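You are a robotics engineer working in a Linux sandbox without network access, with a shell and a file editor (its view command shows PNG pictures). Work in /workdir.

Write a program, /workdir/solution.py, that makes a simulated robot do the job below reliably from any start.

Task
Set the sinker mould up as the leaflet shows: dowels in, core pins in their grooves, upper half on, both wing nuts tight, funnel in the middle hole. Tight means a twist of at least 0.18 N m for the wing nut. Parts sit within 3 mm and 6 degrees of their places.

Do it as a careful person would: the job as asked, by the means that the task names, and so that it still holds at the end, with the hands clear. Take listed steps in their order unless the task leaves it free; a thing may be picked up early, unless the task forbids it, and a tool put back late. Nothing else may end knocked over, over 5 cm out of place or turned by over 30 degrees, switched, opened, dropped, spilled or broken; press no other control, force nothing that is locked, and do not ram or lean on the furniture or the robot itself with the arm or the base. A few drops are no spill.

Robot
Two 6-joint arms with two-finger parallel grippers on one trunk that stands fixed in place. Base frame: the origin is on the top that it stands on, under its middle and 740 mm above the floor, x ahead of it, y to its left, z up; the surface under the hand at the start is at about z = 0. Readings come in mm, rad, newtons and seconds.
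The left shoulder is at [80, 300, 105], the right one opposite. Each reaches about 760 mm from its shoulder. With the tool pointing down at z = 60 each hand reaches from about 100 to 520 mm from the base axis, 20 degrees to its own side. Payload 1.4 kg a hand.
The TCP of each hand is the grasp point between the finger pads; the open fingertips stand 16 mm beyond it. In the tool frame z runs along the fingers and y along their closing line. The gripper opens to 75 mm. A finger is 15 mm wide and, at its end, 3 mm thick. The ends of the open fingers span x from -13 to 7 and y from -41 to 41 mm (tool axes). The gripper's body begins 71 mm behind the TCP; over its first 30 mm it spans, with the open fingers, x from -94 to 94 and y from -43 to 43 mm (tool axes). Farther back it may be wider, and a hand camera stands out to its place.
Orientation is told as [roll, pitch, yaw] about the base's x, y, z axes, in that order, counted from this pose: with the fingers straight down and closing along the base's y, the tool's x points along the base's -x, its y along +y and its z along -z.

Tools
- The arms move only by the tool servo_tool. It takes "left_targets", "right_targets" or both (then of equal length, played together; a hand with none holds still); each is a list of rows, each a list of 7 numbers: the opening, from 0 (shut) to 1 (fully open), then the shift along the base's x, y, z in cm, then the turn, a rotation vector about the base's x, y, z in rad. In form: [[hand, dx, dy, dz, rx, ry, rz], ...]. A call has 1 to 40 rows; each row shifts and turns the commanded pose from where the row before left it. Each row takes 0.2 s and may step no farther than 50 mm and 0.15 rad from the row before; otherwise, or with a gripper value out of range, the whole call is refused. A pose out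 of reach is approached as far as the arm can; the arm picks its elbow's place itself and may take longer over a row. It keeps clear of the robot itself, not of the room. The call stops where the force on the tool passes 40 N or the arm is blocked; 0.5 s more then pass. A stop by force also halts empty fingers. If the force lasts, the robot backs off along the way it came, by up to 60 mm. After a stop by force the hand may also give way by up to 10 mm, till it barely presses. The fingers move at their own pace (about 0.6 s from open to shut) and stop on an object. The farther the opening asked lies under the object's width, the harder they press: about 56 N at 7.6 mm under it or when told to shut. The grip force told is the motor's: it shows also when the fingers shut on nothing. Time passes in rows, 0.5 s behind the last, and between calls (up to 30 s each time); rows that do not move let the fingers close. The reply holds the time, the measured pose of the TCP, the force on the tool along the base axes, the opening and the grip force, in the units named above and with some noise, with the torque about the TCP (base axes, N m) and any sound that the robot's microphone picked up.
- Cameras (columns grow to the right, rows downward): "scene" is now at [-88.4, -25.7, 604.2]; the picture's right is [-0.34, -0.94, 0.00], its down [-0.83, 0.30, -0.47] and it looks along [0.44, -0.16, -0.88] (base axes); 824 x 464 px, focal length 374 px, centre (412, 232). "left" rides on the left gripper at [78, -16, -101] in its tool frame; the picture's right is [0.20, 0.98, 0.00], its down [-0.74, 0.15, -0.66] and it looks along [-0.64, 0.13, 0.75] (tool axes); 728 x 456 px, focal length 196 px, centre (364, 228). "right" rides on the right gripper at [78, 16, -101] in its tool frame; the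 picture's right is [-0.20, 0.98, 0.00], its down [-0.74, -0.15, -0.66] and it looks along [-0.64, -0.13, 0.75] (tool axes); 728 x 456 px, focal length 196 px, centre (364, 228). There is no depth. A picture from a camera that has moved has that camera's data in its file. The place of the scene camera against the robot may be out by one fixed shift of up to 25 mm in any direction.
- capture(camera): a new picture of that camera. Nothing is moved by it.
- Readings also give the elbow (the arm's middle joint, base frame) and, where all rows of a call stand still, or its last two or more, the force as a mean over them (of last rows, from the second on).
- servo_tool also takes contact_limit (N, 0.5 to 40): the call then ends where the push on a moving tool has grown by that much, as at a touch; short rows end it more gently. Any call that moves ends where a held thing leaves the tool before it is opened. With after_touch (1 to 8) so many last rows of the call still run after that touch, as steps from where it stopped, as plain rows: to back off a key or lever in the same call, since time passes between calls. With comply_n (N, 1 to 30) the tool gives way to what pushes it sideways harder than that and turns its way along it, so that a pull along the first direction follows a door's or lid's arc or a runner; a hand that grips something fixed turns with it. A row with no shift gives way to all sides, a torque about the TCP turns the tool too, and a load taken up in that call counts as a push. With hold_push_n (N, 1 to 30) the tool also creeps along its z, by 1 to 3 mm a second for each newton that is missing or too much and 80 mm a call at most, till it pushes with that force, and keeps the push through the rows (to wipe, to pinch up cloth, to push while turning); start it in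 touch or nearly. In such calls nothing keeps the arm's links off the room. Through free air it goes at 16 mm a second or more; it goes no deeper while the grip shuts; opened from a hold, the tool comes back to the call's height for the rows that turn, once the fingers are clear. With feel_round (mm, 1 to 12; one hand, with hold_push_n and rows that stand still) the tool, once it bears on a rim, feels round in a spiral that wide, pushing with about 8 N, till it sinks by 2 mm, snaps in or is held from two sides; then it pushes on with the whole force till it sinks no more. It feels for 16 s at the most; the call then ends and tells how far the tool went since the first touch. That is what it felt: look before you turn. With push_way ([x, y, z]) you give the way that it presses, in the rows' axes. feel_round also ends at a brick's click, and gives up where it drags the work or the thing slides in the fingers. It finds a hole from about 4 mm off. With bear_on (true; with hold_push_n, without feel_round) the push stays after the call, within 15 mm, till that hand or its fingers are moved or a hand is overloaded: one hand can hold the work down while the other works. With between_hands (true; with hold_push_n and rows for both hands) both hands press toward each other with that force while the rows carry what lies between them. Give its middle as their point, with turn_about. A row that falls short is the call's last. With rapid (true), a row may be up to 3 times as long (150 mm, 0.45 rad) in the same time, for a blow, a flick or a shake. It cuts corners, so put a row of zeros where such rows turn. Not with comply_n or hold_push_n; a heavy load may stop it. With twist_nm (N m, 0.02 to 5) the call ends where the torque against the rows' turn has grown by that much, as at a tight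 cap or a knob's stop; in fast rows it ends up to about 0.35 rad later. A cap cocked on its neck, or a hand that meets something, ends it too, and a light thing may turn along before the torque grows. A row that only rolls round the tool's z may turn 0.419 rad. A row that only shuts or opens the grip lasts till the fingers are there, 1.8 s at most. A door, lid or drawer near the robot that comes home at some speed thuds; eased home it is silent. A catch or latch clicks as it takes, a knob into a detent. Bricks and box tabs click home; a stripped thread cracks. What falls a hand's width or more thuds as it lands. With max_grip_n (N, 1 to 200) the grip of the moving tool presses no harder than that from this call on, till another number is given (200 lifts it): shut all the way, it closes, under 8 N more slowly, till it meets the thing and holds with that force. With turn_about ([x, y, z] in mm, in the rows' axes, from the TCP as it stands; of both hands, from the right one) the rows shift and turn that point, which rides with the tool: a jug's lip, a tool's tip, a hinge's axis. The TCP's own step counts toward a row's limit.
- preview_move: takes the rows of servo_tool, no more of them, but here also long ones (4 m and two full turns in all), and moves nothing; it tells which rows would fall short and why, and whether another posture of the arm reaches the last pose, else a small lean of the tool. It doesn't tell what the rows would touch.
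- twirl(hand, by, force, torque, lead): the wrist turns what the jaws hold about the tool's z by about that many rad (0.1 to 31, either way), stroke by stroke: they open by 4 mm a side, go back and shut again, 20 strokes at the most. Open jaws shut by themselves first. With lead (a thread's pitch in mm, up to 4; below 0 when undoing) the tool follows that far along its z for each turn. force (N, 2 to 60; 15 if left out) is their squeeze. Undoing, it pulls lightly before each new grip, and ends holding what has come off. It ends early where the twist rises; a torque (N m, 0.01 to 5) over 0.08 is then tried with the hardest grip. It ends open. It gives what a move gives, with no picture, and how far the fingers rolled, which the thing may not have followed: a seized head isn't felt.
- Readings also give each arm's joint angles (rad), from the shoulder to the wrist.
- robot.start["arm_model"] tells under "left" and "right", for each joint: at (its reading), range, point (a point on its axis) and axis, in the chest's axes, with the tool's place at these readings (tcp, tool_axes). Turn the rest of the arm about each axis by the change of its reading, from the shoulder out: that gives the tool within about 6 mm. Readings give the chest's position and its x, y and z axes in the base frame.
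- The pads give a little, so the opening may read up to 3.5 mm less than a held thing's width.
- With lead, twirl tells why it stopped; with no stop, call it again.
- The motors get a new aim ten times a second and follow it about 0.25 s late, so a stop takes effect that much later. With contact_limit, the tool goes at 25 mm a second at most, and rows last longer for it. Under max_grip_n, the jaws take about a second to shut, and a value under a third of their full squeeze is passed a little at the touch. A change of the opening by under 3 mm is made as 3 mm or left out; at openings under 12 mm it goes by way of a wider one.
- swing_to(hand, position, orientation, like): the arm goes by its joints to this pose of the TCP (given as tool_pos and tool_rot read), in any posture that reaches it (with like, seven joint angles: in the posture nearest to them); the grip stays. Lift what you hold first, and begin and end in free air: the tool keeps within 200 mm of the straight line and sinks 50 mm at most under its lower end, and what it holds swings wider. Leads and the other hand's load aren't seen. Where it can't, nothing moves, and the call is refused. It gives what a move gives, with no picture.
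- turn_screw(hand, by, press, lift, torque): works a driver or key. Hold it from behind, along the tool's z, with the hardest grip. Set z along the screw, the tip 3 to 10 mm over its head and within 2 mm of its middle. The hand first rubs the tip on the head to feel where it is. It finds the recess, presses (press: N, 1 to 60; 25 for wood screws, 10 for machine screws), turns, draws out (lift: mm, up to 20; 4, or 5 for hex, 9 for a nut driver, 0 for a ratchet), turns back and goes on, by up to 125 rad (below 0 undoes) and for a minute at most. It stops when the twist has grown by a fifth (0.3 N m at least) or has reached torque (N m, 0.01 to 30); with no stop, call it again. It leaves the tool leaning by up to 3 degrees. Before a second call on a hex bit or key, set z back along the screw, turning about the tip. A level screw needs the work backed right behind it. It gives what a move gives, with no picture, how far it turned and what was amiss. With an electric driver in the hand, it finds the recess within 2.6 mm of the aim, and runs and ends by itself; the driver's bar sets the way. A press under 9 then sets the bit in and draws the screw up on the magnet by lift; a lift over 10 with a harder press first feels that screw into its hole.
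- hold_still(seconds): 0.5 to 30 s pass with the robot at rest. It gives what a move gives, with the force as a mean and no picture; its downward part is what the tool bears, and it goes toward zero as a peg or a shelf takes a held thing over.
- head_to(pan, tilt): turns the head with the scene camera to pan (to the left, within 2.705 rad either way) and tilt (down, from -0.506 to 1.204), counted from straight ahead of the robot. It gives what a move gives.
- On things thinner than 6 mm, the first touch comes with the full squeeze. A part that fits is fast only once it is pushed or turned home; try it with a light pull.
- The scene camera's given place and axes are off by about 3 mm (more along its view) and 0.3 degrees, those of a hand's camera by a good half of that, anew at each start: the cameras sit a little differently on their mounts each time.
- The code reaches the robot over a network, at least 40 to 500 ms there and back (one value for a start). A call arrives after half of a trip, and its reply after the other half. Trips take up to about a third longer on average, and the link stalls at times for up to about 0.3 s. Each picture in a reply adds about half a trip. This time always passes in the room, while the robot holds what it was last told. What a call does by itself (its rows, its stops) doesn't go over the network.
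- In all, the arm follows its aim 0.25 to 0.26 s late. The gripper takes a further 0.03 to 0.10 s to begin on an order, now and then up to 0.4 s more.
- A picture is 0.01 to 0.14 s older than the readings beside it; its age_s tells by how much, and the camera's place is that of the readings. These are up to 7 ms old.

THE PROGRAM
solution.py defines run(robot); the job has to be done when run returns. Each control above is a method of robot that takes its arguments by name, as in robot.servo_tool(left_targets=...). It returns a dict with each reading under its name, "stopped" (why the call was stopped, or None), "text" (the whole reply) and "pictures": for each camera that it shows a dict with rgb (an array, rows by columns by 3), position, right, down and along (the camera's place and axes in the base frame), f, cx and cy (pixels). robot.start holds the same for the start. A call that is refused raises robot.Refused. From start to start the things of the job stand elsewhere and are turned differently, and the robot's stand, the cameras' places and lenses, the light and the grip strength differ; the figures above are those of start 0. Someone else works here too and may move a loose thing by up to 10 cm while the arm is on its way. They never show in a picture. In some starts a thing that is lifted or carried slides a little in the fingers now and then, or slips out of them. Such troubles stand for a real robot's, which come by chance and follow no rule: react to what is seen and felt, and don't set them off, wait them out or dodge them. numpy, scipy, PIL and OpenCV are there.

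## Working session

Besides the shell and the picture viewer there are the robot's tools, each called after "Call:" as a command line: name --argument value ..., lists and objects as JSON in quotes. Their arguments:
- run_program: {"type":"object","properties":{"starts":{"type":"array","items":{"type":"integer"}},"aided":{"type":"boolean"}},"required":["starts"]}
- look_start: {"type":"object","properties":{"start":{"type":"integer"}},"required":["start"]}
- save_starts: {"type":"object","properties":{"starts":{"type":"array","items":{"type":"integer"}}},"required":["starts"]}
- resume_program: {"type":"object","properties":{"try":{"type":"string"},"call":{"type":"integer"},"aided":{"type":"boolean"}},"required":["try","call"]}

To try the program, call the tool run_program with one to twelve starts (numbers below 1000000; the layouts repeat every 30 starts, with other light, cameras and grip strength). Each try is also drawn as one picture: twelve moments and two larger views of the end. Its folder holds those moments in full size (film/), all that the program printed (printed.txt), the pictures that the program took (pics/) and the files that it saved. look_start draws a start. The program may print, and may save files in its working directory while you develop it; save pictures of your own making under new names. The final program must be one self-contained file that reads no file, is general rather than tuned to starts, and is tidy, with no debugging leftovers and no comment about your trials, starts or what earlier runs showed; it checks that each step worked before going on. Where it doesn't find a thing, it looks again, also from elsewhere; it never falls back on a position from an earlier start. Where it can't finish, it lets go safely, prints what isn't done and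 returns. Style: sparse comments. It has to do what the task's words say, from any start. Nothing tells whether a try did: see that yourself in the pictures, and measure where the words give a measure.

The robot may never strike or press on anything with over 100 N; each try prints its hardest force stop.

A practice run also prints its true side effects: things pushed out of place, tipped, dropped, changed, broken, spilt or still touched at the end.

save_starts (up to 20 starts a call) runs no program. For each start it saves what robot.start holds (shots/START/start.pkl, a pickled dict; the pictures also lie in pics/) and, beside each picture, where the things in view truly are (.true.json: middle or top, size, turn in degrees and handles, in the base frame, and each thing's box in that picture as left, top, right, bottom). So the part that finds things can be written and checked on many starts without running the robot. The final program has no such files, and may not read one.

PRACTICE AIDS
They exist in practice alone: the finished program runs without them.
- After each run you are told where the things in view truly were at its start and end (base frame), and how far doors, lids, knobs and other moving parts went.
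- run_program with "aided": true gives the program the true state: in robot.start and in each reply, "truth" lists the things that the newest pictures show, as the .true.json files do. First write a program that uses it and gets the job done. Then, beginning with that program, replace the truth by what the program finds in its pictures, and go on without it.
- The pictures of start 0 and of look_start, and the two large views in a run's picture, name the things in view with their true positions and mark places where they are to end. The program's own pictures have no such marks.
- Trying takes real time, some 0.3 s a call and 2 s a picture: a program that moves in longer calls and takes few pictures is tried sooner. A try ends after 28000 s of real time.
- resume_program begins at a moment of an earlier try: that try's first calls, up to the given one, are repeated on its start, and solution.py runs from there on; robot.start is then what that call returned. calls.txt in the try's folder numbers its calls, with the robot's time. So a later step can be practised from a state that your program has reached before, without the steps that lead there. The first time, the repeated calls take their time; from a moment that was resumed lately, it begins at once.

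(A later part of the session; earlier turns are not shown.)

```bash
cd /workdir && cat src/g_bench.py src/f_hand.py
```

```text
# ---------------------------------------------------------------- the bench: what stands where, and moving about it

CLEARANCE, RAISED = 14, (-0.07, 1.73, 1.18, 1.57)


class Bench:
    def __init__(self, robot):
        self.robot, self.parts, self.leaflet = robot, [], None
        self.fixed_edges, self.fixed_boxes = board_edges(), [solid for solid, _ in fixtures()]
        self.gains, self.clearance = np.ones(3), CLEARANCE
        self.base = self.find_board()
        self.hands = [Hand(robot, side, self.base) for side in ('right', 'left')]

    # ---- the board and the leaflet, from the head

    def find_board(self):
        """The robot's base frame as seen from the board."""
        for aim in (None, (0, 1.0), (-0.4, 0.9), (0.4, 0.9)):
            if aim:
                self.robot.head_to(pan=aim[0], tilt=aim[1])
            picture = self.robot.capture(camera='scene')['pictures']['scene']
            view = View(picture, camera_pose(picture))
            cells = grid(np.arange(-100, 800, 4), np.arange(-700, 700, 4), [BOARD_TOP])
            colour = sample(view.rgb, view.project(cells).reshape(225, -1, 2)) + 1
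            r, g, b = np.moveaxis(colour, -1, 0)
            red = (r * b > 1.12 * g * g) & (r > 1.4 * g) & view.shows(cells).reshape(225, -1)
            _, labels, stats, _ = cv2.connectedComponentsWithStats(cv2.morphologyEx(
                red.astype(np.uint8), cv2.MORPH_OPEN, np.ones((3, 3), np.uint8)))
            if len(stats) < 2:
                continue
            patch = cells[labels.ravel() == 1 + stats[1:, cv2.CC_STAT_AREA].argmax(), :2]
            centre, _, angle = cv2.minAreaRect(patch.astype(np.float32))
            guess = inv(pose(about(Z, wrap(np.radians(angle), np.pi / 2)), (*centre, 0)))
            view.T = guess @ view.T
            good, seen, _ = search(view, self.fixed_edges + mould_edges(), self.fixed_boxes, 15, 0.015, 0.96)
            if good > max(300, 0.6 * seen):
                found = view.T @ inv(camera_pose(picture))
                yaw = np.arctan2(found[1, 0], found[0, 0])
                middle = apply(inv(found), (0, 0, 0))
                self.head_fix = found
                return inv(pose(about(Z, -yaw), (middle[0], middle[1], 0)))
        raise Trouble('the casting board is not in sight')

    def overview(self):
        picture = self.robot.capture(camera='scene')['pictures']['scene']
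        view = View(picture, self.head_fix @ camera_pose(picture))
        for hand in self.hands:
            for piece in hand.outline():
                view.fill(view.hidden, piece)
        edges, boxes, mat = self.marks()
        register(view, edges, boxes, (3, 0.005), (3, 2, 1.5))
        self.gains = view.balance(mat[~blocked(view.T[:3, 3], mat, boxes)], self.gains)
        return view

    def find_leaflet(self, view):
        """Fit the sheet's lower edge and corners: pale inside, table outside."""
        r, g, b = np.moveaxis(view.rgb, -1, 0)
        pale = ((b > 0.72 * r) & (g > 110)).astype(np.float32)
        across = np.linspace(-200, 200, 15)
        inside = [(3, y, 5) for y in across] + [(0.72 * z, s * 205, z) for s in (1, -1) for z in (8, 20, 32, 44)]
        outside = [(-6, y, 0) for y in across] + [(0.72 * z, s * 217, z) for s in (1, -1) for z in (8, 20, 32, 44)]
        tries = grid(np.arange(150, 330, 3), np.arange(-250, 251, 5), degrees(-10, 10, 1))
        T, score = pose(about(Z, tries[:, 2]), tries * (1, 1, 0)), 0
        for points, sign in ((inside, 1), (outside, -1)):
            for point in points:
                u, v = np.clip(view.project(apply(T, point)), 0, view.size - 1).astype(int).T
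                score = score + sign * pale[v, u] / len(points)
        best = tries[score > score.max() - 0.02].mean(0)
        self.leaflet = pose(about(Z, best[2]), best * (1, 1, 0)) if score.max() > 0.4 else None

    # ---- the model of the bench

    def every(self, kind):
        return [part for part in self.parts if part.kind is kind and part.refusals < 3]

    def boxes(self, without=()):
        boxes = list(self.fixed_boxes)
        for part in self.parts:
            if part not in without and part.T is not None:
                low, high = part.kind.points.min(0), part.kind.points.max(0)
                boxes.append(box(*np.c_[low, high].ravel(), part.T))
        return boxes

    def marks(self):
        """The edges that place a picture, the boxes that may hide them, and spots of bare mat."""
        edges, boxes = self.fixed_edges + mould_edges(), self.boxes()
        for part in self.every(UPPER):
            if part.done or not part.handled:
                edges += upper_edges().moved(part.T if part.done else UPPER_REST)
        return edges, boxes, grid(np.arange(-135, 136, 10), np.arange(-250, 251, 10), [BOARD_TOP])

    def solids(self, without=()):
        """Everything known as convex pieces: its points, its colour and, if it can hide a part, its box."""
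        solids = [(corners(solid), *(('grey', None) if sort == 'stud' else (sort, solid))) for solid, sort in fixtures()]
        solids += [(lathe((2.5, STUD_TOP - 1), (2.5, STUD_TOP)) + (x, y, 0), 'brass', None) for x, y in STUDS]
        for part in self.parts:
            if part not in without and part.T is not None:
                for k, piece in enumerate(part.kind.pieces):
                    colour = ('blue', 'brass', 'grey')[k] if part.kind is PIN else part.kind.colour
                    solids.append((apply(part.T, piece), colour, box(*np.c_[piece.min(0), piece.max(0)].ravel(), part.T)))
        for hand in self.hands:
            foot = hand.foot() * (1, 1, 0)
            solids += [(foot + lathe((70, 0), (70, 178)), 'dark', None),
                       (foot + grid((-58, 58), (-118, 118), (0, 12)), 'dark', None)]
        return solids + [(apply(self.base, lathe((r, 0), (r, z))), 'dark', None) for r, z in ((65, 60), (45, 400))]

    def relief(self, without=()):
        return Relief([points for points, _, _ in self.solids(without)], self.leaflet)

    def backdrop(self, without=()):
        sheet = [(0.73 * z + x, y, z) for x in (-3, 60) for y in (-215, 215) for z in (0, 255)]
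        faces = [(apply(part.T, grid((-26, 26), (-70, 70), [9])), 'bright', None) for part in self.every(UPPER) if part.done]
        return ([] if self.leaflet is None else [(apply(self.leaflet, sheet), 'grey', None)]) + self.solids(without) + faces

    # ---- free moves

    def route(self, hand, goal, relief, cloud, clearance):
        """Joint readings that lead to the goal with room to spare, or None."""
        start = hand.q
        ends = hand.rough_pose(np.array([start, goal]))
        radii = (2, 7, 16)
        end_room = relief.headroom(ends, cloud, radii)[:, None] - 1.5

        def free(path):
            q = np.vstack([np.linspace(a, b, int(np.abs(b - a).max() / 0.02) + 2)
                           for a, b in zip([start] + path, path)])
            T = hand.rough_pose(q)
            away = norm(T[:, None, :3, 3] - ends[:, :3, 3]) + 100 * norm(T[:, None, :3, 0] - ends[:, :3, 0])
            need = np.where(away < 4 * vec(*radii)[:, None, None], end_room + 0.1 * away,
                            np.maximum(end_room + 0.3 * away, 3))
            return np.all(relief.headroom(T, cloud, radii) > np.minimum(need.min(-1), clearance))

        def raised(q, T, height):
            for lean in (0, 0.15, 0.3, 0.5, 0.8):
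                inward = unit((hand.foot() - T[:3, 3]) * (1, 1, 0))
                over = hand.rough(nudged(T, np.r_[height * Z, lean * np.cross(Z, inward)]))
                if hand.chain.margin(over) > 0.03 and np.abs(over - q).max() < 1.3:
                    return over
            return q - (0, height / 350, 0, 0, 0, 0)

        if free([goal]):
            return [goal]
        for top in (60, 90, 115, 140, 170, 210):
            path = [raised(q, T, top - T[2, 3]) for q, T in zip((start, goal), ends) if T[2, 3] < top] + [goal]
            if free(path):
                return path
        chance = np.random.default_rng(0)
        for k in range(400):
            top, aside = chance.uniform(40, 200), chance.normal(0, 25 * (k % 2), (2, 3)) * (1, 1, 0)
            a, b = (raised(q, T, max(top - T[2, 3], 0)) for q, T in zip((start, goal), shifted(ends, aside)))
            between = a + (b - a) * chance.uniform(0, 1, 6) + chance.normal((0, -0.3, 0, 0, 0, 0), 0.25)
            if hand.chain.margin(between) > 0.05 and free([a, between, b, goal]):
                return [a, between, b, goal]
        return None

    def travel(self, hand, T, without=(), load=()):
        """Take the hand to T through free air, after putting the other one out of the way."""
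        other = self.hands[hand is self.hands[0]]
        if not other.parked:
            self.park(other)
        self.move(hand, hand.solve(T), without, load)
        hand.parked = False

    def move(self, hand, goal, without=(), load=()):
        cloud, relief = np.vstack([hand_cloud(max(hand.gap, 75 * hand.opening)), *load]), self.relief(without)

        def go(q, clearance):
            path = self.route(hand, q, relief, cloud, clearance)
            if path and not hand.follow([hand.q] + path):
                raise Trouble('the %s hand was stopped: %s' % (hand.side, hand.reply['stopped']))
            return path

        for clearance in (self.clearance, 8, 8, 8):
            if go(goal, clearance):
                if np.abs(hand.q - goal).max() < 0.1:
                    return
                say('#%d' % SPY.n, 'SHORT', hand.side, (hand.q - goal).round(2))
                # The arm halts short of the robot's own body, so it starts anew from a raised posture.
                go(np.r_[hand.q[0], RAISED, hand.q[5]], 8)
            elif clearance == 8 and not self.edge_away(hand, relief, cloud):
                break
        raise NoWay('no free way for the %s hand' % hand.side)

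    def edge_away(self, hand, relief, cloud):
        """Take a short step out of a tight spot. False if no step gains room."""
        steps = 25 * unit(grid((0, -1, 1), (0, -1, 1), (0, 1)))
        P = apply(hand.T, cloud) + np.multiply.outer((0.3, 0.6, 1), steps)[:, :, None]
        near, touching = ((relief.height(P, r) + r / 2 - P[..., 2]).clip(0, 10).sum(-1) for r in (16, 2))
        possible = (touching.max(0) <= touching[0, 0]) & (hand.margin(shifted(hand.T, steps)) > 0)
        k = np.where(possible, near.sum(0) + 5 * touching.sum(0), np.inf).argmin()
        return k > 0 and hand.straight(shifted(hand.T, steps[k]))

    def park(self, hand):
        foot = hand.chain.point[0]
        side = np.sign(foot[1])
        spot = foot * (1, 1, 0) + about(Z, side * 1.0) @ (280, 0, 160)
        self.move(hand, hand.chain.ik(hand_pose(spot, side * 1.0, -0.3)))
        hand.parked = True

    def viewpoint(self, hand, point, distance, heading=None, earlier=()):
        """A free tool pose with the point in plain view, or None. Without a heading: aslant, unlike earlier views."""
        tries = grid(circle(24), degrees(-45, 15, 15), (-15, 15, 50), (distance, distance + 20, distance + 45))
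        T = hand_pose(point, tries[:, 0], tries[:, 1]) @ pose(p=-np.c_[tries[:, 2], 0 * tries[:, 0], tries[:, 3]])
        q, eye = hand.rough(T), apply(T, hand.mount[:3, 3])
        cost = abs(tries[:, 1]) + (tries[:, 3] - distance) / 60
        if heading is None:
            way = unit(eye - point)
            cost += 0.2 * np.abs(q - hand.q).max(1) + 3 * abs(np.arcsin(way[:, 2]) - 1.03)
            for view in earlier:
                cost += 3 * ramp(np.arccos(np.minimum(way @ unit(view.T[:3, 3] - point), 1)), 0.95, 0)
        else:
            cost += abs(tries[:, 1]) + abs(wrap(tries[:, 0] - heading)) - tries[:, 2] / 100
        others = [solid for solid in self.boxes() if np.any(abs(apply(inv(solid[0]), point)) > solid[1])]
        cost += 3 * blocked(point + 3 * Z, eye, others)
        ok = (hand.chain.margin(q) > 0.08) & (self.relief().headroom(T, hand_cloud(75), [16])[0] > self.clearance - 2)
        return T[np.where(ok, cost, np.inf).argmin()] if ok.any() else None

    def look(self, hand, cover=(), loaded=False):
        return hand.look(self.marks(), cover, loaded)


# ---------------------------------------------------------------- the arms

class Hand:
    """One arm. Poses are true poses in the board's frame; the hand camera keeps the readings honest."""

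    SIGMA = np.r_[15, 15, 5, 0.02, 0.02, 0.03, [0.04] * 6, [0.005] * 6, 0.003, 0.003, 0.015, 0.03]

    def __init__(self, robot, side, base):
        self.robot, self.side, self.base = robot, side, base
        start = robot.start
        chest = pose(Rotation.from_matrix(np.array(start['chest axes']).T).as_matrix(), start['chest position'])
        self.chain = Chain(start['arm_model'][side], chest)
        self.take(start)
        self.opening, self.gains, self.parked = 1.0, np.ones(3), False
        self.told_mount = inv(self.read) @ camera_pose(start['pictures'][side])
        self.mount = self.told_mount
        self.errors, self.sightings = np.zeros(22), []
        self.fix, self.fix_q = np.zeros(6), self.q
        self.frame = base

    def take(self, reply):
        self.reply = reply
        R = Rotation.from_euler('xyz', reply[self.side + '_tool_rot']).as_matrix() @ DOWN
        self.read = pose(R, reply[self.side + '_tool_pos'])
        self.q = self.chain.ik(self.read)
        self.gap = reply[self.side + '_finger_gap']
        self.force = np.array(reply.get(self.side + '_mean force', reply[self.side + '_contact_force']))
        self.torque = np.array(reply[self.side + '_torque'])

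    # ---- from readings to the true pose

    def error_terms(self, q):
        """How each joint's error depends on the unknowns: offset, scale and sag."""
        upper, fore, tip = q[1], q[1] + q[2] - 0.24, q[1] + q[2] + q[3] - np.pi / 2
        hand = np.cos(tip) * np.sin(q[4])
        sag = np.zeros((6, 4))
        sag[1:5] = np.diag([5 * np.sin(upper) + 4 * np.sin(fore), 4 * np.sin(fore), hand + 0.5 * np.sin(tip),
                            np.sin(tip) * np.cos(q[4])])
        return np.c_[np.eye(6), np.diag(q - (0.5, 0.4, 1.5, 1.2, 1.57, 0)), sag]

    def model(self, q):
        return self.frame @ self.chain.fk(q + self.error_terms(q) @ self.errors[6:])

    def local_fix(self, q):
        return self.fix * np.exp(-np.sum((q - self.fix_q) ** 2) / 0.5)

    def pose_at(self, q):
        return nudged(self.model(q), self.local_fix(q))

    @property
    def T(self):
        return self.pose_at(self.q)

    def solve(self, T):
        """Joint readings that put the tool truly at T."""
        q = self.rough(T)
        for _ in range(3):
            q = self.chain.ik(inv(self.frame) @ nudged(T, -self.local_fix(q))) - self.error_terms(q) @ self.errors[6:]
        return q

    def rough(self, T):
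        """The same to a few millimetres, for many poses at once."""
        return self.chain.ik(inv(self.frame) @ T) - self.errors[6:12]

    def rough_pose(self, q):
        return self.frame @ self.chain.fk(q + self.errors[6:12])

    def margin(self, T):
        return self.chain.margin(self.rough(T))

    def learn(self, q, T, info, loaded):
        """Take in a sighting of the true tool pose, known with the given information. Gives its doubt in mm."""
        spread = np.linalg.inv(info + np.diag([1e-3] * 3 + [10] * 3))
        loose = np.diag([0.5] * 3 + [0.0025] * 3) ** 2
        if not loaded:
            self.sightings = self.sightings[-45:] + [(q, T, np.linalg.inv(spread + loose))]
            for _ in range(3):
                H, g = np.diag(self.SIGMA ** -2.0), -self.errors / self.SIGMA ** 2
                for qk, Tk, W in self.sightings:
                    terms, M = self.error_terms(qk), self.model(qk)
                    arm = np.kron(np.eye(2), self.frame[:3, :3]) @ self.chain.jacobian(qk + terms @ self.errors[6:])
                    foot = np.eye(6)
                    foot[:3, 3:] = np.cross(np.eye(3), M[:3, 3] - self.foot()).T
                    J, r = np.c_[foot, arm @ terms], gap_to(M, Tk)
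                    W = W / (1 + r @ W @ r / 30) if len(self.sightings) > 4 else W
                    H, g = H + J.T @ W @ J, g + J.T @ W @ r
                self.errors = self.errors + np.linalg.solve(H, g)
                self.frame = nudged(pose(p=self.foot()), self.errors[:6]) @ pose(p=-self.foot()) @ self.base
        loose = loose * (50 if loaded else 4)
        self.fix, self.fix_q = loose @ np.linalg.solve(loose + spread, gap_to(self.model(q), T)), q
        return np.sqrt(np.trace(spread[:3, :3]))

    def foot(self):
        return apply(self.base, self.chain.point[0])

    def outline(self):
        """Convex pieces that enclose the arm, for leaving it out of the head's pictures."""
        links = self.chain.links(self.q)
        joints = [apply(self.base @ L, p) for L, p in zip(links, [*self.chain.point[:4], self.chain.wrist])]
        joints = [joints[0] * (1, 1, 0), *joints[1:], apply(self.T, (-44, 0, -100))]
        ball = lathe((38, -38), (54, 0), (38, 38), n=10)
        cloud = apply(self.T, hand_cloud(self.gap))
        return [np.vstack([a + ball, b + ball]) for a, b in zip(joints, joints[1:])] + [cloud]

    def find_mount(self, pictures):
        """Place the camera on the hand by the outline of the open fingers."""
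        found = []
        for picture, gap in pictures:
            view = View(picture, self.told_mount)
            good, seen, _ = register(view, finger_edges(gap), (), (2.5, 0.002), (8, 5, 3, 2, 1.5))
            if good > 0.6 * seen:
                found.append(gap_to(self.told_mount, view.T))
        if found:
            self.mount = nudged(self.told_mount, np.median(found, axis=0))

    def look(self, marks, cover=(), loaded=False):
        """Take a picture and place it against the board's edges; cover lists what the hand carries."""
        edges, boxes, mat = marks
        view = View(self.robot.capture(camera=self.side)['pictures'][self.side], self.T @ self.mount)
        view.hide_hand(self.T, self.gap)
        bare, guess = view.hidden.copy(), view.T
        for piece in cover:
            view.fill(view.hidden, apply(self.T, piece))
        view.hidden = cv2.dilate(view.hidden, np.ones((3, 3), np.uint8))
        edges = edges[unit(guess[:3, 3] - edges.point)[:, 2] > 0.22]
        good, seen, H = register(view, edges, boxes, (4, 0.02), (6, 4, 2.5, 1.5))
        if len(self.sightings) < 3 or (seen > 100 and good < 0.5 * seen):
            first, view.T = (view.T, good, seen, H), guess
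            good, seen, H = search(view, edges, boxes, *((18, 0.05) if not self.sightings else (5, 0.025)))
            if good <= first[1] * (1.15 if self.sightings else 1):
                view.T, good, seen, H = first
        view.fit = good, seen
        T, view.doubt = view.T @ inv(self.mount), 2.0
        jump = norm(gap_to(self.T, T)[:3]) * (len(self.sightings) > 3)
        if good >= 25 and good >= seen * np.interp(jump, (1.5, 5), (0.5, 0.8)):
            lever = np.eye(6)
            lever[:3, 3:] = np.cross(np.eye(3), view.T[:3, 3] - T[:3, 3]).T
            view.doubt = min(self.learn(self.q, T, lever.T @ H @ lever, loaded), 2.0)
        view.T, view.tool = self.T @ self.mount, self.T
        view.jump = gap_to(guess @ inv(self.mount), self.T)
        self.gains = view.balance(mat[~blocked(view.T[:3, 3], mat, boxes)], self.gains)
        view.hidden = bare
        return view

    # ---- moving

    def send(self, steps, **options):
        rows = [[float(x) for x in (self.opening, *(e[:3] / 10), *e[3:])] for e in steps]
        for k in range(0, len(rows), 40):
            try:
                self.take(self.robot.servo_tool(**{self.side + '_targets': rows[k:k + 40]}, **options))
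            except self.robot.Refused as refusal:
                raise Trouble('a move was refused: %s' % refusal)
            if self.reply['stopped']:
                return False
        return True

    def follow(self, path, pace=30.0, turn=0.13, rest=0, **options):
        """Make the steps that lead from the first of these joint readings through the others."""
        steps, last = [], self.chain.fk(path[0])
        for a, b in zip(path, path[1:]):
            n = 1
            while True:
                poses = np.array([last, *self.chain.fk(np.linspace(a, b, n + 1)[1:])])
                leg = gap_to(poses[:-1], poses[1:])
                excess = max(norm(leg[:, :3]).max() / pace, norm(leg[:, 3:]).max() / turn)
                if excess <= 1:
                    break
                n = max(n + 1, int(n * excess))
            steps, last = steps + list(leg), poses[-1]
        return self.send(steps + [np.zeros(6)] * rest, **options)

    def through(self, poses, start=None, **options):
        """Move through true poses. Given a start, the steps count from there and leave any offset from it as it is."""
        path = [self.solve(T) for T in poses]
        if self.chain.margin(np.array(path)).min() < -0.1:
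            raise NoWay('a move leaves the reach of the %s arm' % self.side)
        return self.follow([self.q if start is None else self.solve(start)] + path, 45.0, 0.148, **options)

    def straight(self, T, pace=12.0, **options):
        e = gap_to(self.T, T)
        n = int(max(norm(e[:3]) / pace, norm(e[3:]) / 0.1)) + 1
        return self.through([nudged(self.T, e * (i + 1) / n) for i in range(n)], **options)

    def glide(self, T, way, run=9.0, across=0.8, rounds=2):
        """Come to T along a way in short steps, which keeps the slack in the joints on one side."""
        for _ in range(rounds):
            self.straight(shifted(T, -run * way))
            for left in (0.6 * run, 0.3 * run, 0):
                e = gap_to(self.T, shifted(T, -left * way))
                self.straight(nudged(self.T, 0.75 * e + 0.25 * np.r_[e[:3] @ way * way, 0, 0, 0]))
            miss = T[:3, 3] - self.T[:3, 3]
            if norm(miss - miss @ way * way) < across:
                break

    def sink(self, depth, **options):
        """Go straight down, without correcting anything."""
        n = int(abs(depth) / 3) + 1
        return self.send([np.r_[-depth / n * self.frame[2, :3], 0, 0, 0]] * n + [np.zeros(6)] * 2, **options)

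    def withdraw(self, distance):
        """Back away along the fingers, as far as the arm can."""
        for way in (distance, distance / 2):
            if self.margin(self.T @ pose(p=-way * Z)) > -0.05:
                return self.straight(self.T @ pose(p=-way * Z))
        return False

    def grip(self, gap, force=None):
        self.opening = float(np.clip(gap / 75, 0, 1))
        self.send([np.zeros(6)] * 2, **({'max_grip_n': force} if force else {}))
```

```bash
cd /workdir && cat src/i_eyes.py src/h_plan.py
```

```text
# ---------------------------------------------------------------- finding the parts and keeping track of them

FIRST_LOOKS = [(-40, 130, -0.6), (-60, 70, -1.7), (-60, 150, 0.6), (90, 130, 0), (60, 60, -0.9),
               (-40, -130, 0.6), (-60, -70, 1.7), (-60, -150, -0.6), (-130, -230, 0), (30, -260, 0), (110, -110, 0.6)]
MORE_LOOKS = [(x, y, turn) for x in (-170, -50, 70, 150) for y in (-340, -230, -120, 0, 120, 230, 340) for turn in (-0.8, 0.8)]


class Lost(Trouble):
    pass


class Missed(Trouble):
    pass


class Gone(Trouble):
    pass


def differs(kind, A, B):
    turn = norm(rotvec(A @ kind.alike @ inv(B))).min()
    return norm((A - B)[:3, 3]) > 3 or turn > 0.3


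class Eyes:
    def __init__(self, bench):
        self.bench = bench

    def glance(self, point, distance, heading=None, earlier=()):
        """A picture of the point by whichever hand is better placed, or None."""
        bench = self.bench
        for hand in sorted(bench.hands, key=lambda hand: norm(hand.foot() - point) - 80 * (not hand.parked)):
            T = bench.viewpoint(hand, point, distance, heading, earlier)
            if T is not None:
                try:
                    hand.opening = 1.0
                    bench.travel(hand, T)
                except Trouble:
                    continue
                return bench.look(hand)
        return None

    def candidates(self, kind, views):
        """Poses of parts of this kind that are not yet known, best first."""
        solids, relief, found = self.bench.backdrop(), self.bench.relief(), []
        cells = grid(np.arange(-270, 330, 3), np.arange(-450, 450, 3), [0])
        for spot in hot_spots([masked(view, kind, solids) for view in views], kind, relief, cells, len(SEATS[kind]) + 4):
            centre = spot + (relief.height(spot) + 12) * Z
            near = sorted((view for view in views if view.shows(centre)),
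                          key=lambda view: norm(view.T[:3, 3] - centre) / view.f)[:3]
            if near and centre[2] < 110:
                found.append(locate([masked(view, kind, solids, centre) for view in near], kind, spot, relief))
        found = sorted((row for row in found if row[0] > 0.3), key=lambda row: -row[0])
        return [T for k, (_, T) in enumerate(found) if all(norm(T[:3, 3] - S[:3, 3]) > 11 for _, S in found[:k])]

    def clear_views(self, part, views):
        solids = self.bench.backdrop([part])
        return [masked(view, part.kind, solids, part.mark) for view in views]

    def place(self, part, spot, likely):
        """The score and pose that suit the part's views best. A pin in the closed mould can only slide along its groove."""
        views = self.clear_views(part, part.views)
        if part.groove is None:
            return locate(views, part.kind, spot, self.bench.relief([part]), likely)
        T = max((fit(views, PIN, shifted(part.groove, -out * X), NEAR) for out in range(0, 25, 3)),
                key=lambda T: agreement(views, PIN, T))
        return agreement(views, PIN, T), shifted(part.groove, (T - part.groove)[0, 3] * X)

    def examine(self, part):
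        """Look at a part closely from two sides and place it anew. False if it isn't there."""
        part.views, score, spot, likely = [], 0, part.mark, [part.T]
        for _ in range(3):
            view = self.glance(part.mark, 45, None, part.views)
            if view is None or not view.shows(part.mark):
                continue
            part.views.append(view)
            score, T = self.place(part, spot, likely)
            note('examine', part, score, T)
            if score > 0.4:
                spot = apply(T, part.kind.mark)
            if len(part.views) > 1 and not 0.3 < score < 0.68:
                break
        if len(part.views) < 2 or score < part.kind.sure:
            return False
        part.T = T
        return True

    def refresh(self, part, view):
        """Refine a part's pose with one more picture; it must still be there. A doubt once proved idle isn't raised again."""
        kind, views = part.kind, self.clear_views(part, part.views[-2:] + [view])
        T = fit(views, kind, part.T, (2, 2, 0.5, 0.02, 0.02, 0.1))
        last = agreement(views[-1:], kind, T)
        note('refresh', part, last, T)
        grazing = unit(view.T[:3, 3] - part.place)[2] < 0.4
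        if last < (0.12 if grazing else 0.3) or norm(T[:3, 3] - part.place) > 4:
            if part.doubted is not None and not differs(kind, part.doubted, part.T):
                return
            part.doubted = part.T
            raise Lost('the %s is not where it was' % kind.name)
        part.T = T
        if last < 0.7 and not grazing:
            score, other = locate(views, kind, part.mark, self.bench.relief([part]))
            if score > agreement(views, kind, T) + 0.08 and differs(kind, T, other):
                part.T = other
                raise Lost('the %s does not lie as it seemed to' % kind.name)

    def apparent(self, part, view):
        """How far the part seems shifted in this picture, as far as that may be believed."""
        T = fit(self.clear_views(part, [view]), part.kind, part.T, (1.5, 1.5, 1.5, 0.01, 0.01, 0.01))
        doubt = max(view.doubt, 1.2 * (part.kind is NUT))
        return (T[:3, 3] - part.place) * doubt ** 2 / (doubt ** 2 + 0.4)

    def confirm(self, part, views):
        """Whether the views show the part just where it was last seen; a covered pin, well in its groove."""
        views = self.clear_views(part, views)
        T = fit(views, part.kind, part.T, NEAR)
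        note('confirm', part, agreement(views, part.kind, T), T, (T[:3, 3] - part.place).round(1))
        off = (T - part.T)[:3, 3] * (1, 1, 0.6) if part.groove is None else (T - part.groove)[:3, 3] * (0.6, 0.3, 0.2)
        return agreement(views, part.kind, T) > part.kind.sure and norm(off) < 1.2

    def find_again(self, part):
        self.bench.parts.remove(part)
        if not self.search(part.kind, part.place):
            raise Gone('a %s cannot be found' % part.kind.name)
        self.bench.parts[-1].handled = part.handled

    def adopt(self, kind, views):
        """Add what the views show of the missing parts of a kind, where a close look bears it out."""
        bench = self.bench
        for T in self.candidates(kind, views)[:len(SEATS[kind]) + 2]:
            if len(bench.every(kind)) < len(SEATS[kind]):
                bench.parts.append(Part(kind, T))
                if not self.examine(bench.parts[-1]):
                    bench.parts.pop()
        return len(bench.every(kind)) == len(SEATS[kind])

    def search(self, kind, near=vec(0, -200, 0)):
        """Look round, first near the given place, till all parts of the kind are known. The hands keep high meanwhile."""
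        looks = sorted(MORE_LOOKS, key=lambda look: norm(vec(*look[:2]) - near[:2]))
        looks = [(*near[:2], -0.8), (*near[:2], 0.8)] + looks[::2] + looks[1::2]
        self.bench.clearance = 42
        for k in range(0, len(looks), 3):
            views = [self.glance(vec(x, y, 0), 125, heading) for x, y, heading in looks[k:k + 3]]
            found = self.adopt(kind, [view for view in views if view is not None] + [self.bench.overview()])
            if found:
                break
        self.bench.clearance = CLEARANCE
        return found

    def survey(self):
        bench = self.bench
        bench.find_leaflet(bench.overview())
        for hand in bench.hands:
            hand.find_mount([(bench.robot.capture(camera=hand.side)['pictures'][hand.side], hand.gap) for _ in range(2)])
        bench.parts = [Part(kind, T) for kind, poses in STORED.items() for T in poses]
        views = [self.glance(vec(x, y, 0), 125, heading) for x, y, heading in FIRST_LOOKS]
        views = [view for view in views if view is not None] + [bench.overview()]
        for kind in (FUNNEL, NUT, DOWEL):
            if not self.adopt(kind, views):
                self.search(kind)


# ---------------------------------------------------------------- choosing hands, grips and places to regrip

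BACK_OFF, PLAY, FARE = 34.0, 3.0, 4.0
MOULD_SPOTS = [vec(MOULD_X, y, UPPER_TOP) for y in (-32, 32)]
SLANTS = {(DOWEL, True): [0, -6, 6, -12, 12], (NUT, True): [0, -10, 10, -20, 20], (NUT, False): [0, 30],
          (FUNNEL, False): [0, 25, 45]}


def backed(T, distance=BACK_OFF):
    return T @ pose(p=(0, 0, -distance))


class Station:
    """Where a part is taken or put: its possible poses there, a cost for each, and how far it rises clear."""

    def __init__(self, kind, poses, lift, costs=0.0, rest=None, grips=None, hands=None, alike=None):
        poses, alike = np.reshape(poses, (-1, 4, 4)), kind.alike if alike is None else alike
        self.poses = (poses[:, None] @ alike).reshape(-1, 4, 4)
        self.costs = np.repeat(np.broadcast_to(costs, len(poses)), len(alike))
        self.kind, self.lift, self.rest = kind, lift, poses[0] if rest is None else rest
        self.grips, self.hands = np.ones(len(kind.grips), bool) if grips is None else grips, hands
        self.final, self.upright = False, 0


def stance_costs(hand, T, width, lift, relief):
    """How awkward it is for the hand to stand at each of these poses with the part; inf where it can't."""
    cost = np.full(len(T), np.inf)
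    extremes = grid((7, -7), (-width / 2, width / 2), [14]), grid((-94, 97), (-29, 29), (-62, -97))[[0, 2, 5, 7]]
    k = np.flatnonzero(T[:, 2, 2] < -0.4)
    k = k[relief.headroom(T[k], np.vstack(extremes), [0])[0] > 0.8]
    if not len(k):
        return cost
    margin = np.min([hand.margin(T[k]), hand.margin(shifted(T[k], lift * Z)) + 0.02, hand.margin(backed(T[k])) + 0.04], 0)
    k, margin = k[margin > 0.06], margin[margin > 0.06]
    cloud = hand_cloud(width + 2 * PLAY)
    room = relief.headroom(T[k], cloud, (2, 4, 7, 11, 16))
    keep = room[0] > 0.8
    k, margin, room = k[keep], margin[keep], room[:, keep]
    T, outward = T[k], (T[k, :3, 3] - hand.foot()) * (1, 1, 0)
    on_way = np.minimum(*(relief.headroom(S, cloud[::2], [4])[0] for S in (backed(T), backed(T, BACK_OFF / 2))))
    shoulder = hand.foot() * (1, 1, 0) + 20 * unit(outward) + 90 * Z
    to_shoulder = norm((apply(T, cloud[cloud[:, 2] < -60][::3]) - shoulder[:, None]) * (1, 1, 0.5)).min(-1)
    reach = 3 * ramp(margin, 0.3, 0.06) ** 2 + ramp(norm(outward), 380, 560) + 5 * ramp(to_shoulder, 88, 68)
    tight = 0.5 * ramp(room[0], 3.5, 0.8) + vec(1.5, 0.6, 0.3) @ (room[1:4] < 0.8) + 3 * (on_way < 2) + 5 * (room[4] < -60)
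    facing_away = ramp(np.sum(unit(T[:, :2, 3]) * -T[:, :2, 0], 1), -0.3, 1)
    cost[k] = reach + tight + 1.5 * np.arccos(np.minimum(-T[:, 2, 2], 1)) ** 2 + 0.25 * facing_away
    return cost


def station_costs(hand, station, relief, wanted=True):
    """For each grip, its least cost at the station and the pose of the part that goes with it."""
    kind = station.kind
    costs, poses = np.full(len(kind.grips), np.inf), np.zeros((len(kind.grips), 4, 4))
    wanted = wanted & (station.hands is None or hand in station.hands)
    for width in np.unique(kind.widths[station.grips & wanted]):
        g = np.flatnonzero(station.grips & wanted & (kind.widths == width))
        T = (station.poses[None] @ kind.grips[g, None]).reshape(-1, 4, 4)
        lean = station.upright * (1 + T[:, 2, 2])
        table = stance_costs(hand, T, width, station.lift, relief) + np.where(lean < 3.5, lean, np.inf)
        if kind is NUT and abs(station.rest[2, 2]) < 0.3:
            # Leaning toward the camera, the pads cover too little of the low wing tips.
            table += 10 * ramp(-T[:, 2, 0], 0.2, 0.7) ** 2
        table = table.reshape(len(g), -1) + station.costs
        costs[g], poses[g] = table.min(1), station.poses[table.argmin(1)]
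    return costs, poses


def free_spots(hands, relief, kind, count=7):
    """Level places with room round them, well within reach and spread out; those for both arms come first."""
    P = grid(np.arange(-210, 131, 10), np.arange(-340, 341, 10), [0])
    P[:, 2] = relief.height(P)
    ring = P[:, None] + lathe((kind.radius - 2, 0), (0, 0), n=10)
    level = np.all(abs(relief.height(ring, 11) - P[:, 2:]) < 0.5, 1) & np.all(abs(relief.height(ring) - P[:, 2:]) < 0.5, 1)
    P = P[level & (P[:, 2] < BOARD_TOP + 1) & (norm(P - hands[0].base[:3, 3]) > 190)]
    reach = np.array([norm((P - hand.foot())[:, :2]) for hand in hands])
    around = P[:, None] + lathe((50, 0), (80, 0), (110, 0), n=12)
    merit = np.sum(ramp(reach, 450, 380) * ramp(reach, 190, 260), 0) + 0.3 * (P[:, 2] > 1)
    merit -= np.mean(np.minimum(relief.height(around, 16) - P[:, 2:], 70).clip(0), 1) / 25 + norm(P[:, :2]) / 1000
    spots = []
    while len(spots) < count and len(P):
        spots.append(P[merit.argmax()])
        merit = merit - 1.2 * ramp(norm(P - spots[-1]), 170, 30)
    return spots


def stopovers(hands, relief, kind):
    """Stations where the part may be set down and taken anew. Let go a little aslant, some parts settle by themselves."""
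    out, spots = [], free_spots(hands, relief, kind, 6 if kind is NUT else 4)
    if kind is NUT:
        spots += [spot for spot in MOULD_SPOTS if abs(relief.height(spot, 16) - spot[2]) < 2]
    alike = kind.alike[abs(kind.alike[:, 1, 1]) > 0.999]
    for rest in kind.rests[:2]:
        upright = abs(rest[2, 2]) > 0.99
        slants = np.radians(SLANTS.get((kind, upright), [0]))
        axis = unit(np.cross(rest[2, :3], Z)) if not upright else Y if kind.round else X
        spins = circle(24) if kind.round and upright else [0]
        turns = [pose(about(Z, spin) @ about(axis, slant)) for spin in spins for slant in slants]
        costs = np.tile((6 if kind is DOWEL else 2.5) * abs(slants), len(spins)) + (kind is FUNNEL) * upright
        for spot in spots:
            for yaw in circle(12)[:1 if kind.round and upright else 6 if upright else 12]:
                T = shifted(pose(about(Z, yaw)) @ rest, spot)
                poses = [grounded(kind, T @ turn, relief) for turn in turns]
                out.append((Station(kind, poses, 20, costs, T, alike=alike),
                            Station(kind, T, 20, alike=None if upright else alike)))
    return out


class Move:
    """One hand takes a part from one pose with one grip and puts it in another at a station."""

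    def __init__(self, cost, hand, g, start, end, station, lift):
        self.cost, self.hand, self.start, self.end, self.station, self.lift = cost, hand, start, end, station, lift
        self.grip, self.width = station.kind.grips[g], station.kind.widths[g]


def prospects(hands, relief, goal):
    """The stopovers, each with the cost of going on from there to the goal."""
    kind, nodes = goal.kind, stopovers(hands, relief, goal.kind)
    ahead = np.array([station_costs(hand, goal, relief)[0] for hand in hands])
    for depth in range(3):
        onward = np.array([np.min([station_costs(hand, regrip, relief, np.isfinite(a))[0] + a + kind.costs + FARE
                                   for hand, a in zip(hands, ahead)]) for _, regrip in nodes])
        for k in np.argsort(onward)[:30 * (depth < 2)]:
            ahead = np.minimum(ahead, [station_costs(hand, nodes[k][0], relief)[0] + onward[k] for hand in hands])
    return [(put, cost) for (put, _), cost in zip(nodes, onward) if np.isfinite(cost)]


def cheapest(hands, relief, start, ends, shunned):
    """The cheapest move to one of the (station, further cost) pairs, or None. shunned lists tool poses that failed."""
    kind, best = start.kind, None
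    for hand in hands:
        taking, starts = station_costs(hand, start, relief)
        for T in shunned:
            taking += 2.5 * (norm((starts @ kind.grips - T)[:, :3, :3].reshape(-1, 9)) < 0.4)
        for station, further in ends if np.isfinite(taking).any() else ():
            putting, poses = station_costs(hand, station, relief, np.isfinite(taking))
            costs = taking + putting + kind.costs + FARE + further + norm((poses - starts)[:, :3, 3]) / 300
            g = costs.argmin()
            if costs[g] < (best.cost if best else np.inf):
                best = Move(costs[g], hand, g, starts[g], poses[g], station, start.lift)
    return best


def plan(hands, relief, T, goal, shunned):
    """The first move on the cheapest way from pose T to the goal station, or None."""
    start = Station(goal.kind, levelled(goal.kind, T, relief), 40 if goal.kind is UPPER else 20)
    move = cheapest(hands, relief, start, [(goal, 0)], shunned)
    if move and move.cost < 2 * FARE + 1.5:
        return move
    stops = prospects(hands, relief, goal)
    move = cheapest(hands, relief, start, [(goal, 0)] + stops, shunned)
    failures = sum(norm((S - T)[:3, 3]) < 35 for S in shunned)
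    if goal.kind is not UPPER and stops and (move is None or failures > 1):
        return fetch(hands, relief, goal.kind, T, stops, shunned) or move
    return move


def pinched(kind, T):
    """A stand-in for the kind whose grips are all the ways to pinch it from above as it lies at T."""
    P, holds = np.vstack([skin(piece, 1.3) for piece in kind.pieces]) @ T[:3, :3].T, []
    xs, zs = np.arange(-20, 21, 2.0), np.arange(-20, 5, 2.0)
    places = grid(xs, [0], zs)
    for R in hand_pose((0, 0, 0), *grid(circle(24), degrees(-30, 30, 30)).T)[:, :3, :3]:
        Q = np.float32(P @ R)
        x, z = Q[:, 0] - np.float32(xs[:, None, None]), Q[:, 2] - np.float32(zs[:, None])
        between = (z < 15) & (x < FINGER_FRONT) & (x > np.interp(-z, -FINGER[:, 0], FINGER[:, 2]))
        reach = np.array([np.where(between, s * Q[:, 1], -50).max(-1) for s in (1, -1)])
        touch = [between & (s * Q[:, 1] > side[..., None] - 0.5) for s, side in zip((1, -1), reach)]
        a, b = (np.float32(t) @ Q / np.maximum(t.sum(-1), 1)[..., None] for t in touch)
        skew = norm((a - b)[..., ::2]) / np.maximum(reach.sum(0), 1)
        near = np.ones((3, 3), np.uint8)
        most, least = (np.array([f(side, near) for side in reach]) for f in (cv2.dilate, cv2.erode))
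        cost = 25 * cv2.dilate(skew, near) ** 2 + (reach - least).max(0) ** 2 / 2 + norm((a + b)[..., ::2]) / 20
        for k in np.flatnonzero((cost < 6) & (least.sum(0) > 2.5) & (most.sum(0) < 60)):
            high, low = most.reshape(2, -1)[:, k]
            grip = pose(T[:3, :3].T @ R) @ pose(p=places[k] + (high - low) / 2 * Y)
            holds.append((grip, 2 * np.ceil((high + low) / 2), cost.flat[k]))
    if not holds:
        return None
    other = copy.copy(kind)
    other.grips, other.widths, other.costs = (np.array(column) for column in zip(*holds))
    other.alike = np.eye(4)[None]
    return other


def fetch(hands, relief, kind, T, stops, shunned):
    """A move that only brings the part out to a stopover, as it lies."""
    poses, costs = [], []
    for station, onward in stops:
        M = (station.rest @ kind.alike @ inv(T))[:, :3, :3]
        turns = about(Z, np.arctan2(M[:, 1, 0] - M[:, 0, 1], M[:, 0, 0] + M[:, 1, 1]))
        unlike = norm((M - turns).reshape(-1, 9))
        if station.rest[2, 3] < MOULD_TOP:
            S = pose(turns[unlike.argmin()] @ T[:3, :3], station.rest[:3, 3])
            poses.append(shifted(grounded(kind, S, relief), 1.2 * Z))
            costs.append(onward + 5 * unlike.min())
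    other, best = pinched(kind, T), np.argsort(costs)[:16]
    if other is None or not poses:
        return None
    end = Station(other, np.array(poses)[best], 20, np.array(costs)[best])
    return cheapest(hands, relief, Station(other, T, 20), [(end, 0)], shunned)


def levelled(kind, T, relief):
    """A lying wing nut is gripped as if its wings were level, though it may have rolled a little."""
    if kind is NUT and abs(T[2, 2]) < 0.25 and abs(T[2, 0]) < 0.5:
        axis = unit(T[:3, 2] * (1, 1, 0))
        flat = pose(np.c_[np.cross(Z, axis), Z, axis], T[:3, 3] * (1, 1, 0) + (relief.height(T[:3, 3]) + 7.8) * Z)
        if abs(flat[2, 3] - T[2, 3]) < 2.5:
            return flat
    if kind.round and abs(T[2, 2]) < 0.95:
        return T @ pose(about(Z, np.arctan2(T[2, 1], T[2, 0])))
    return T


def free_yaws(hand, stud):
    """The headings that the hand can take above a stud."""
    yaws = np.arctan2(*(stud - hand.foot())[1::-1]) + degrees(-180, 180, 5)
    return yaws[hand.margin(hand_pose((*stud[:2], STUD_TOP + 30), yaws)) > 0.05]


def turners(hands, stud):
    """The hands that can give a wing nut half a turn on this stud."""
    counts = [len(free_yaws(hand, stud)) for hand in hands]
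    return [hand for hand, count in zip(hands, counts) if count >= min(42, max(counts))]


def goal_station(hands, kind, T):
    """The station at which a part that belongs at T is let go."""
    if kind is DOWEL:
        station = Station(kind, shifted(T, 3 * Z), 20, rest=T)
    elif kind is NUT:
        square = (kind.grips[:, 2, 2] < -0.999) & (kind.costs == 0)
        station = Station(kind, pose(about(Z, circle(24)[:12]), (*T[:2, 3], STUD_TOP + 10.5)), 12, rest=T, grips=square,
                          hands=turners(hands, T[:3, 3]))
    else:
        station = Station(kind, shifted(T, {PIN: -2 * X, UPPER: -Z, FUNNEL: -Z}[kind]), 40 if kind is UPPER else 20, rest=T)
    station.final, station.upright = True, 5 if kind is PIN else 35
    return station
```

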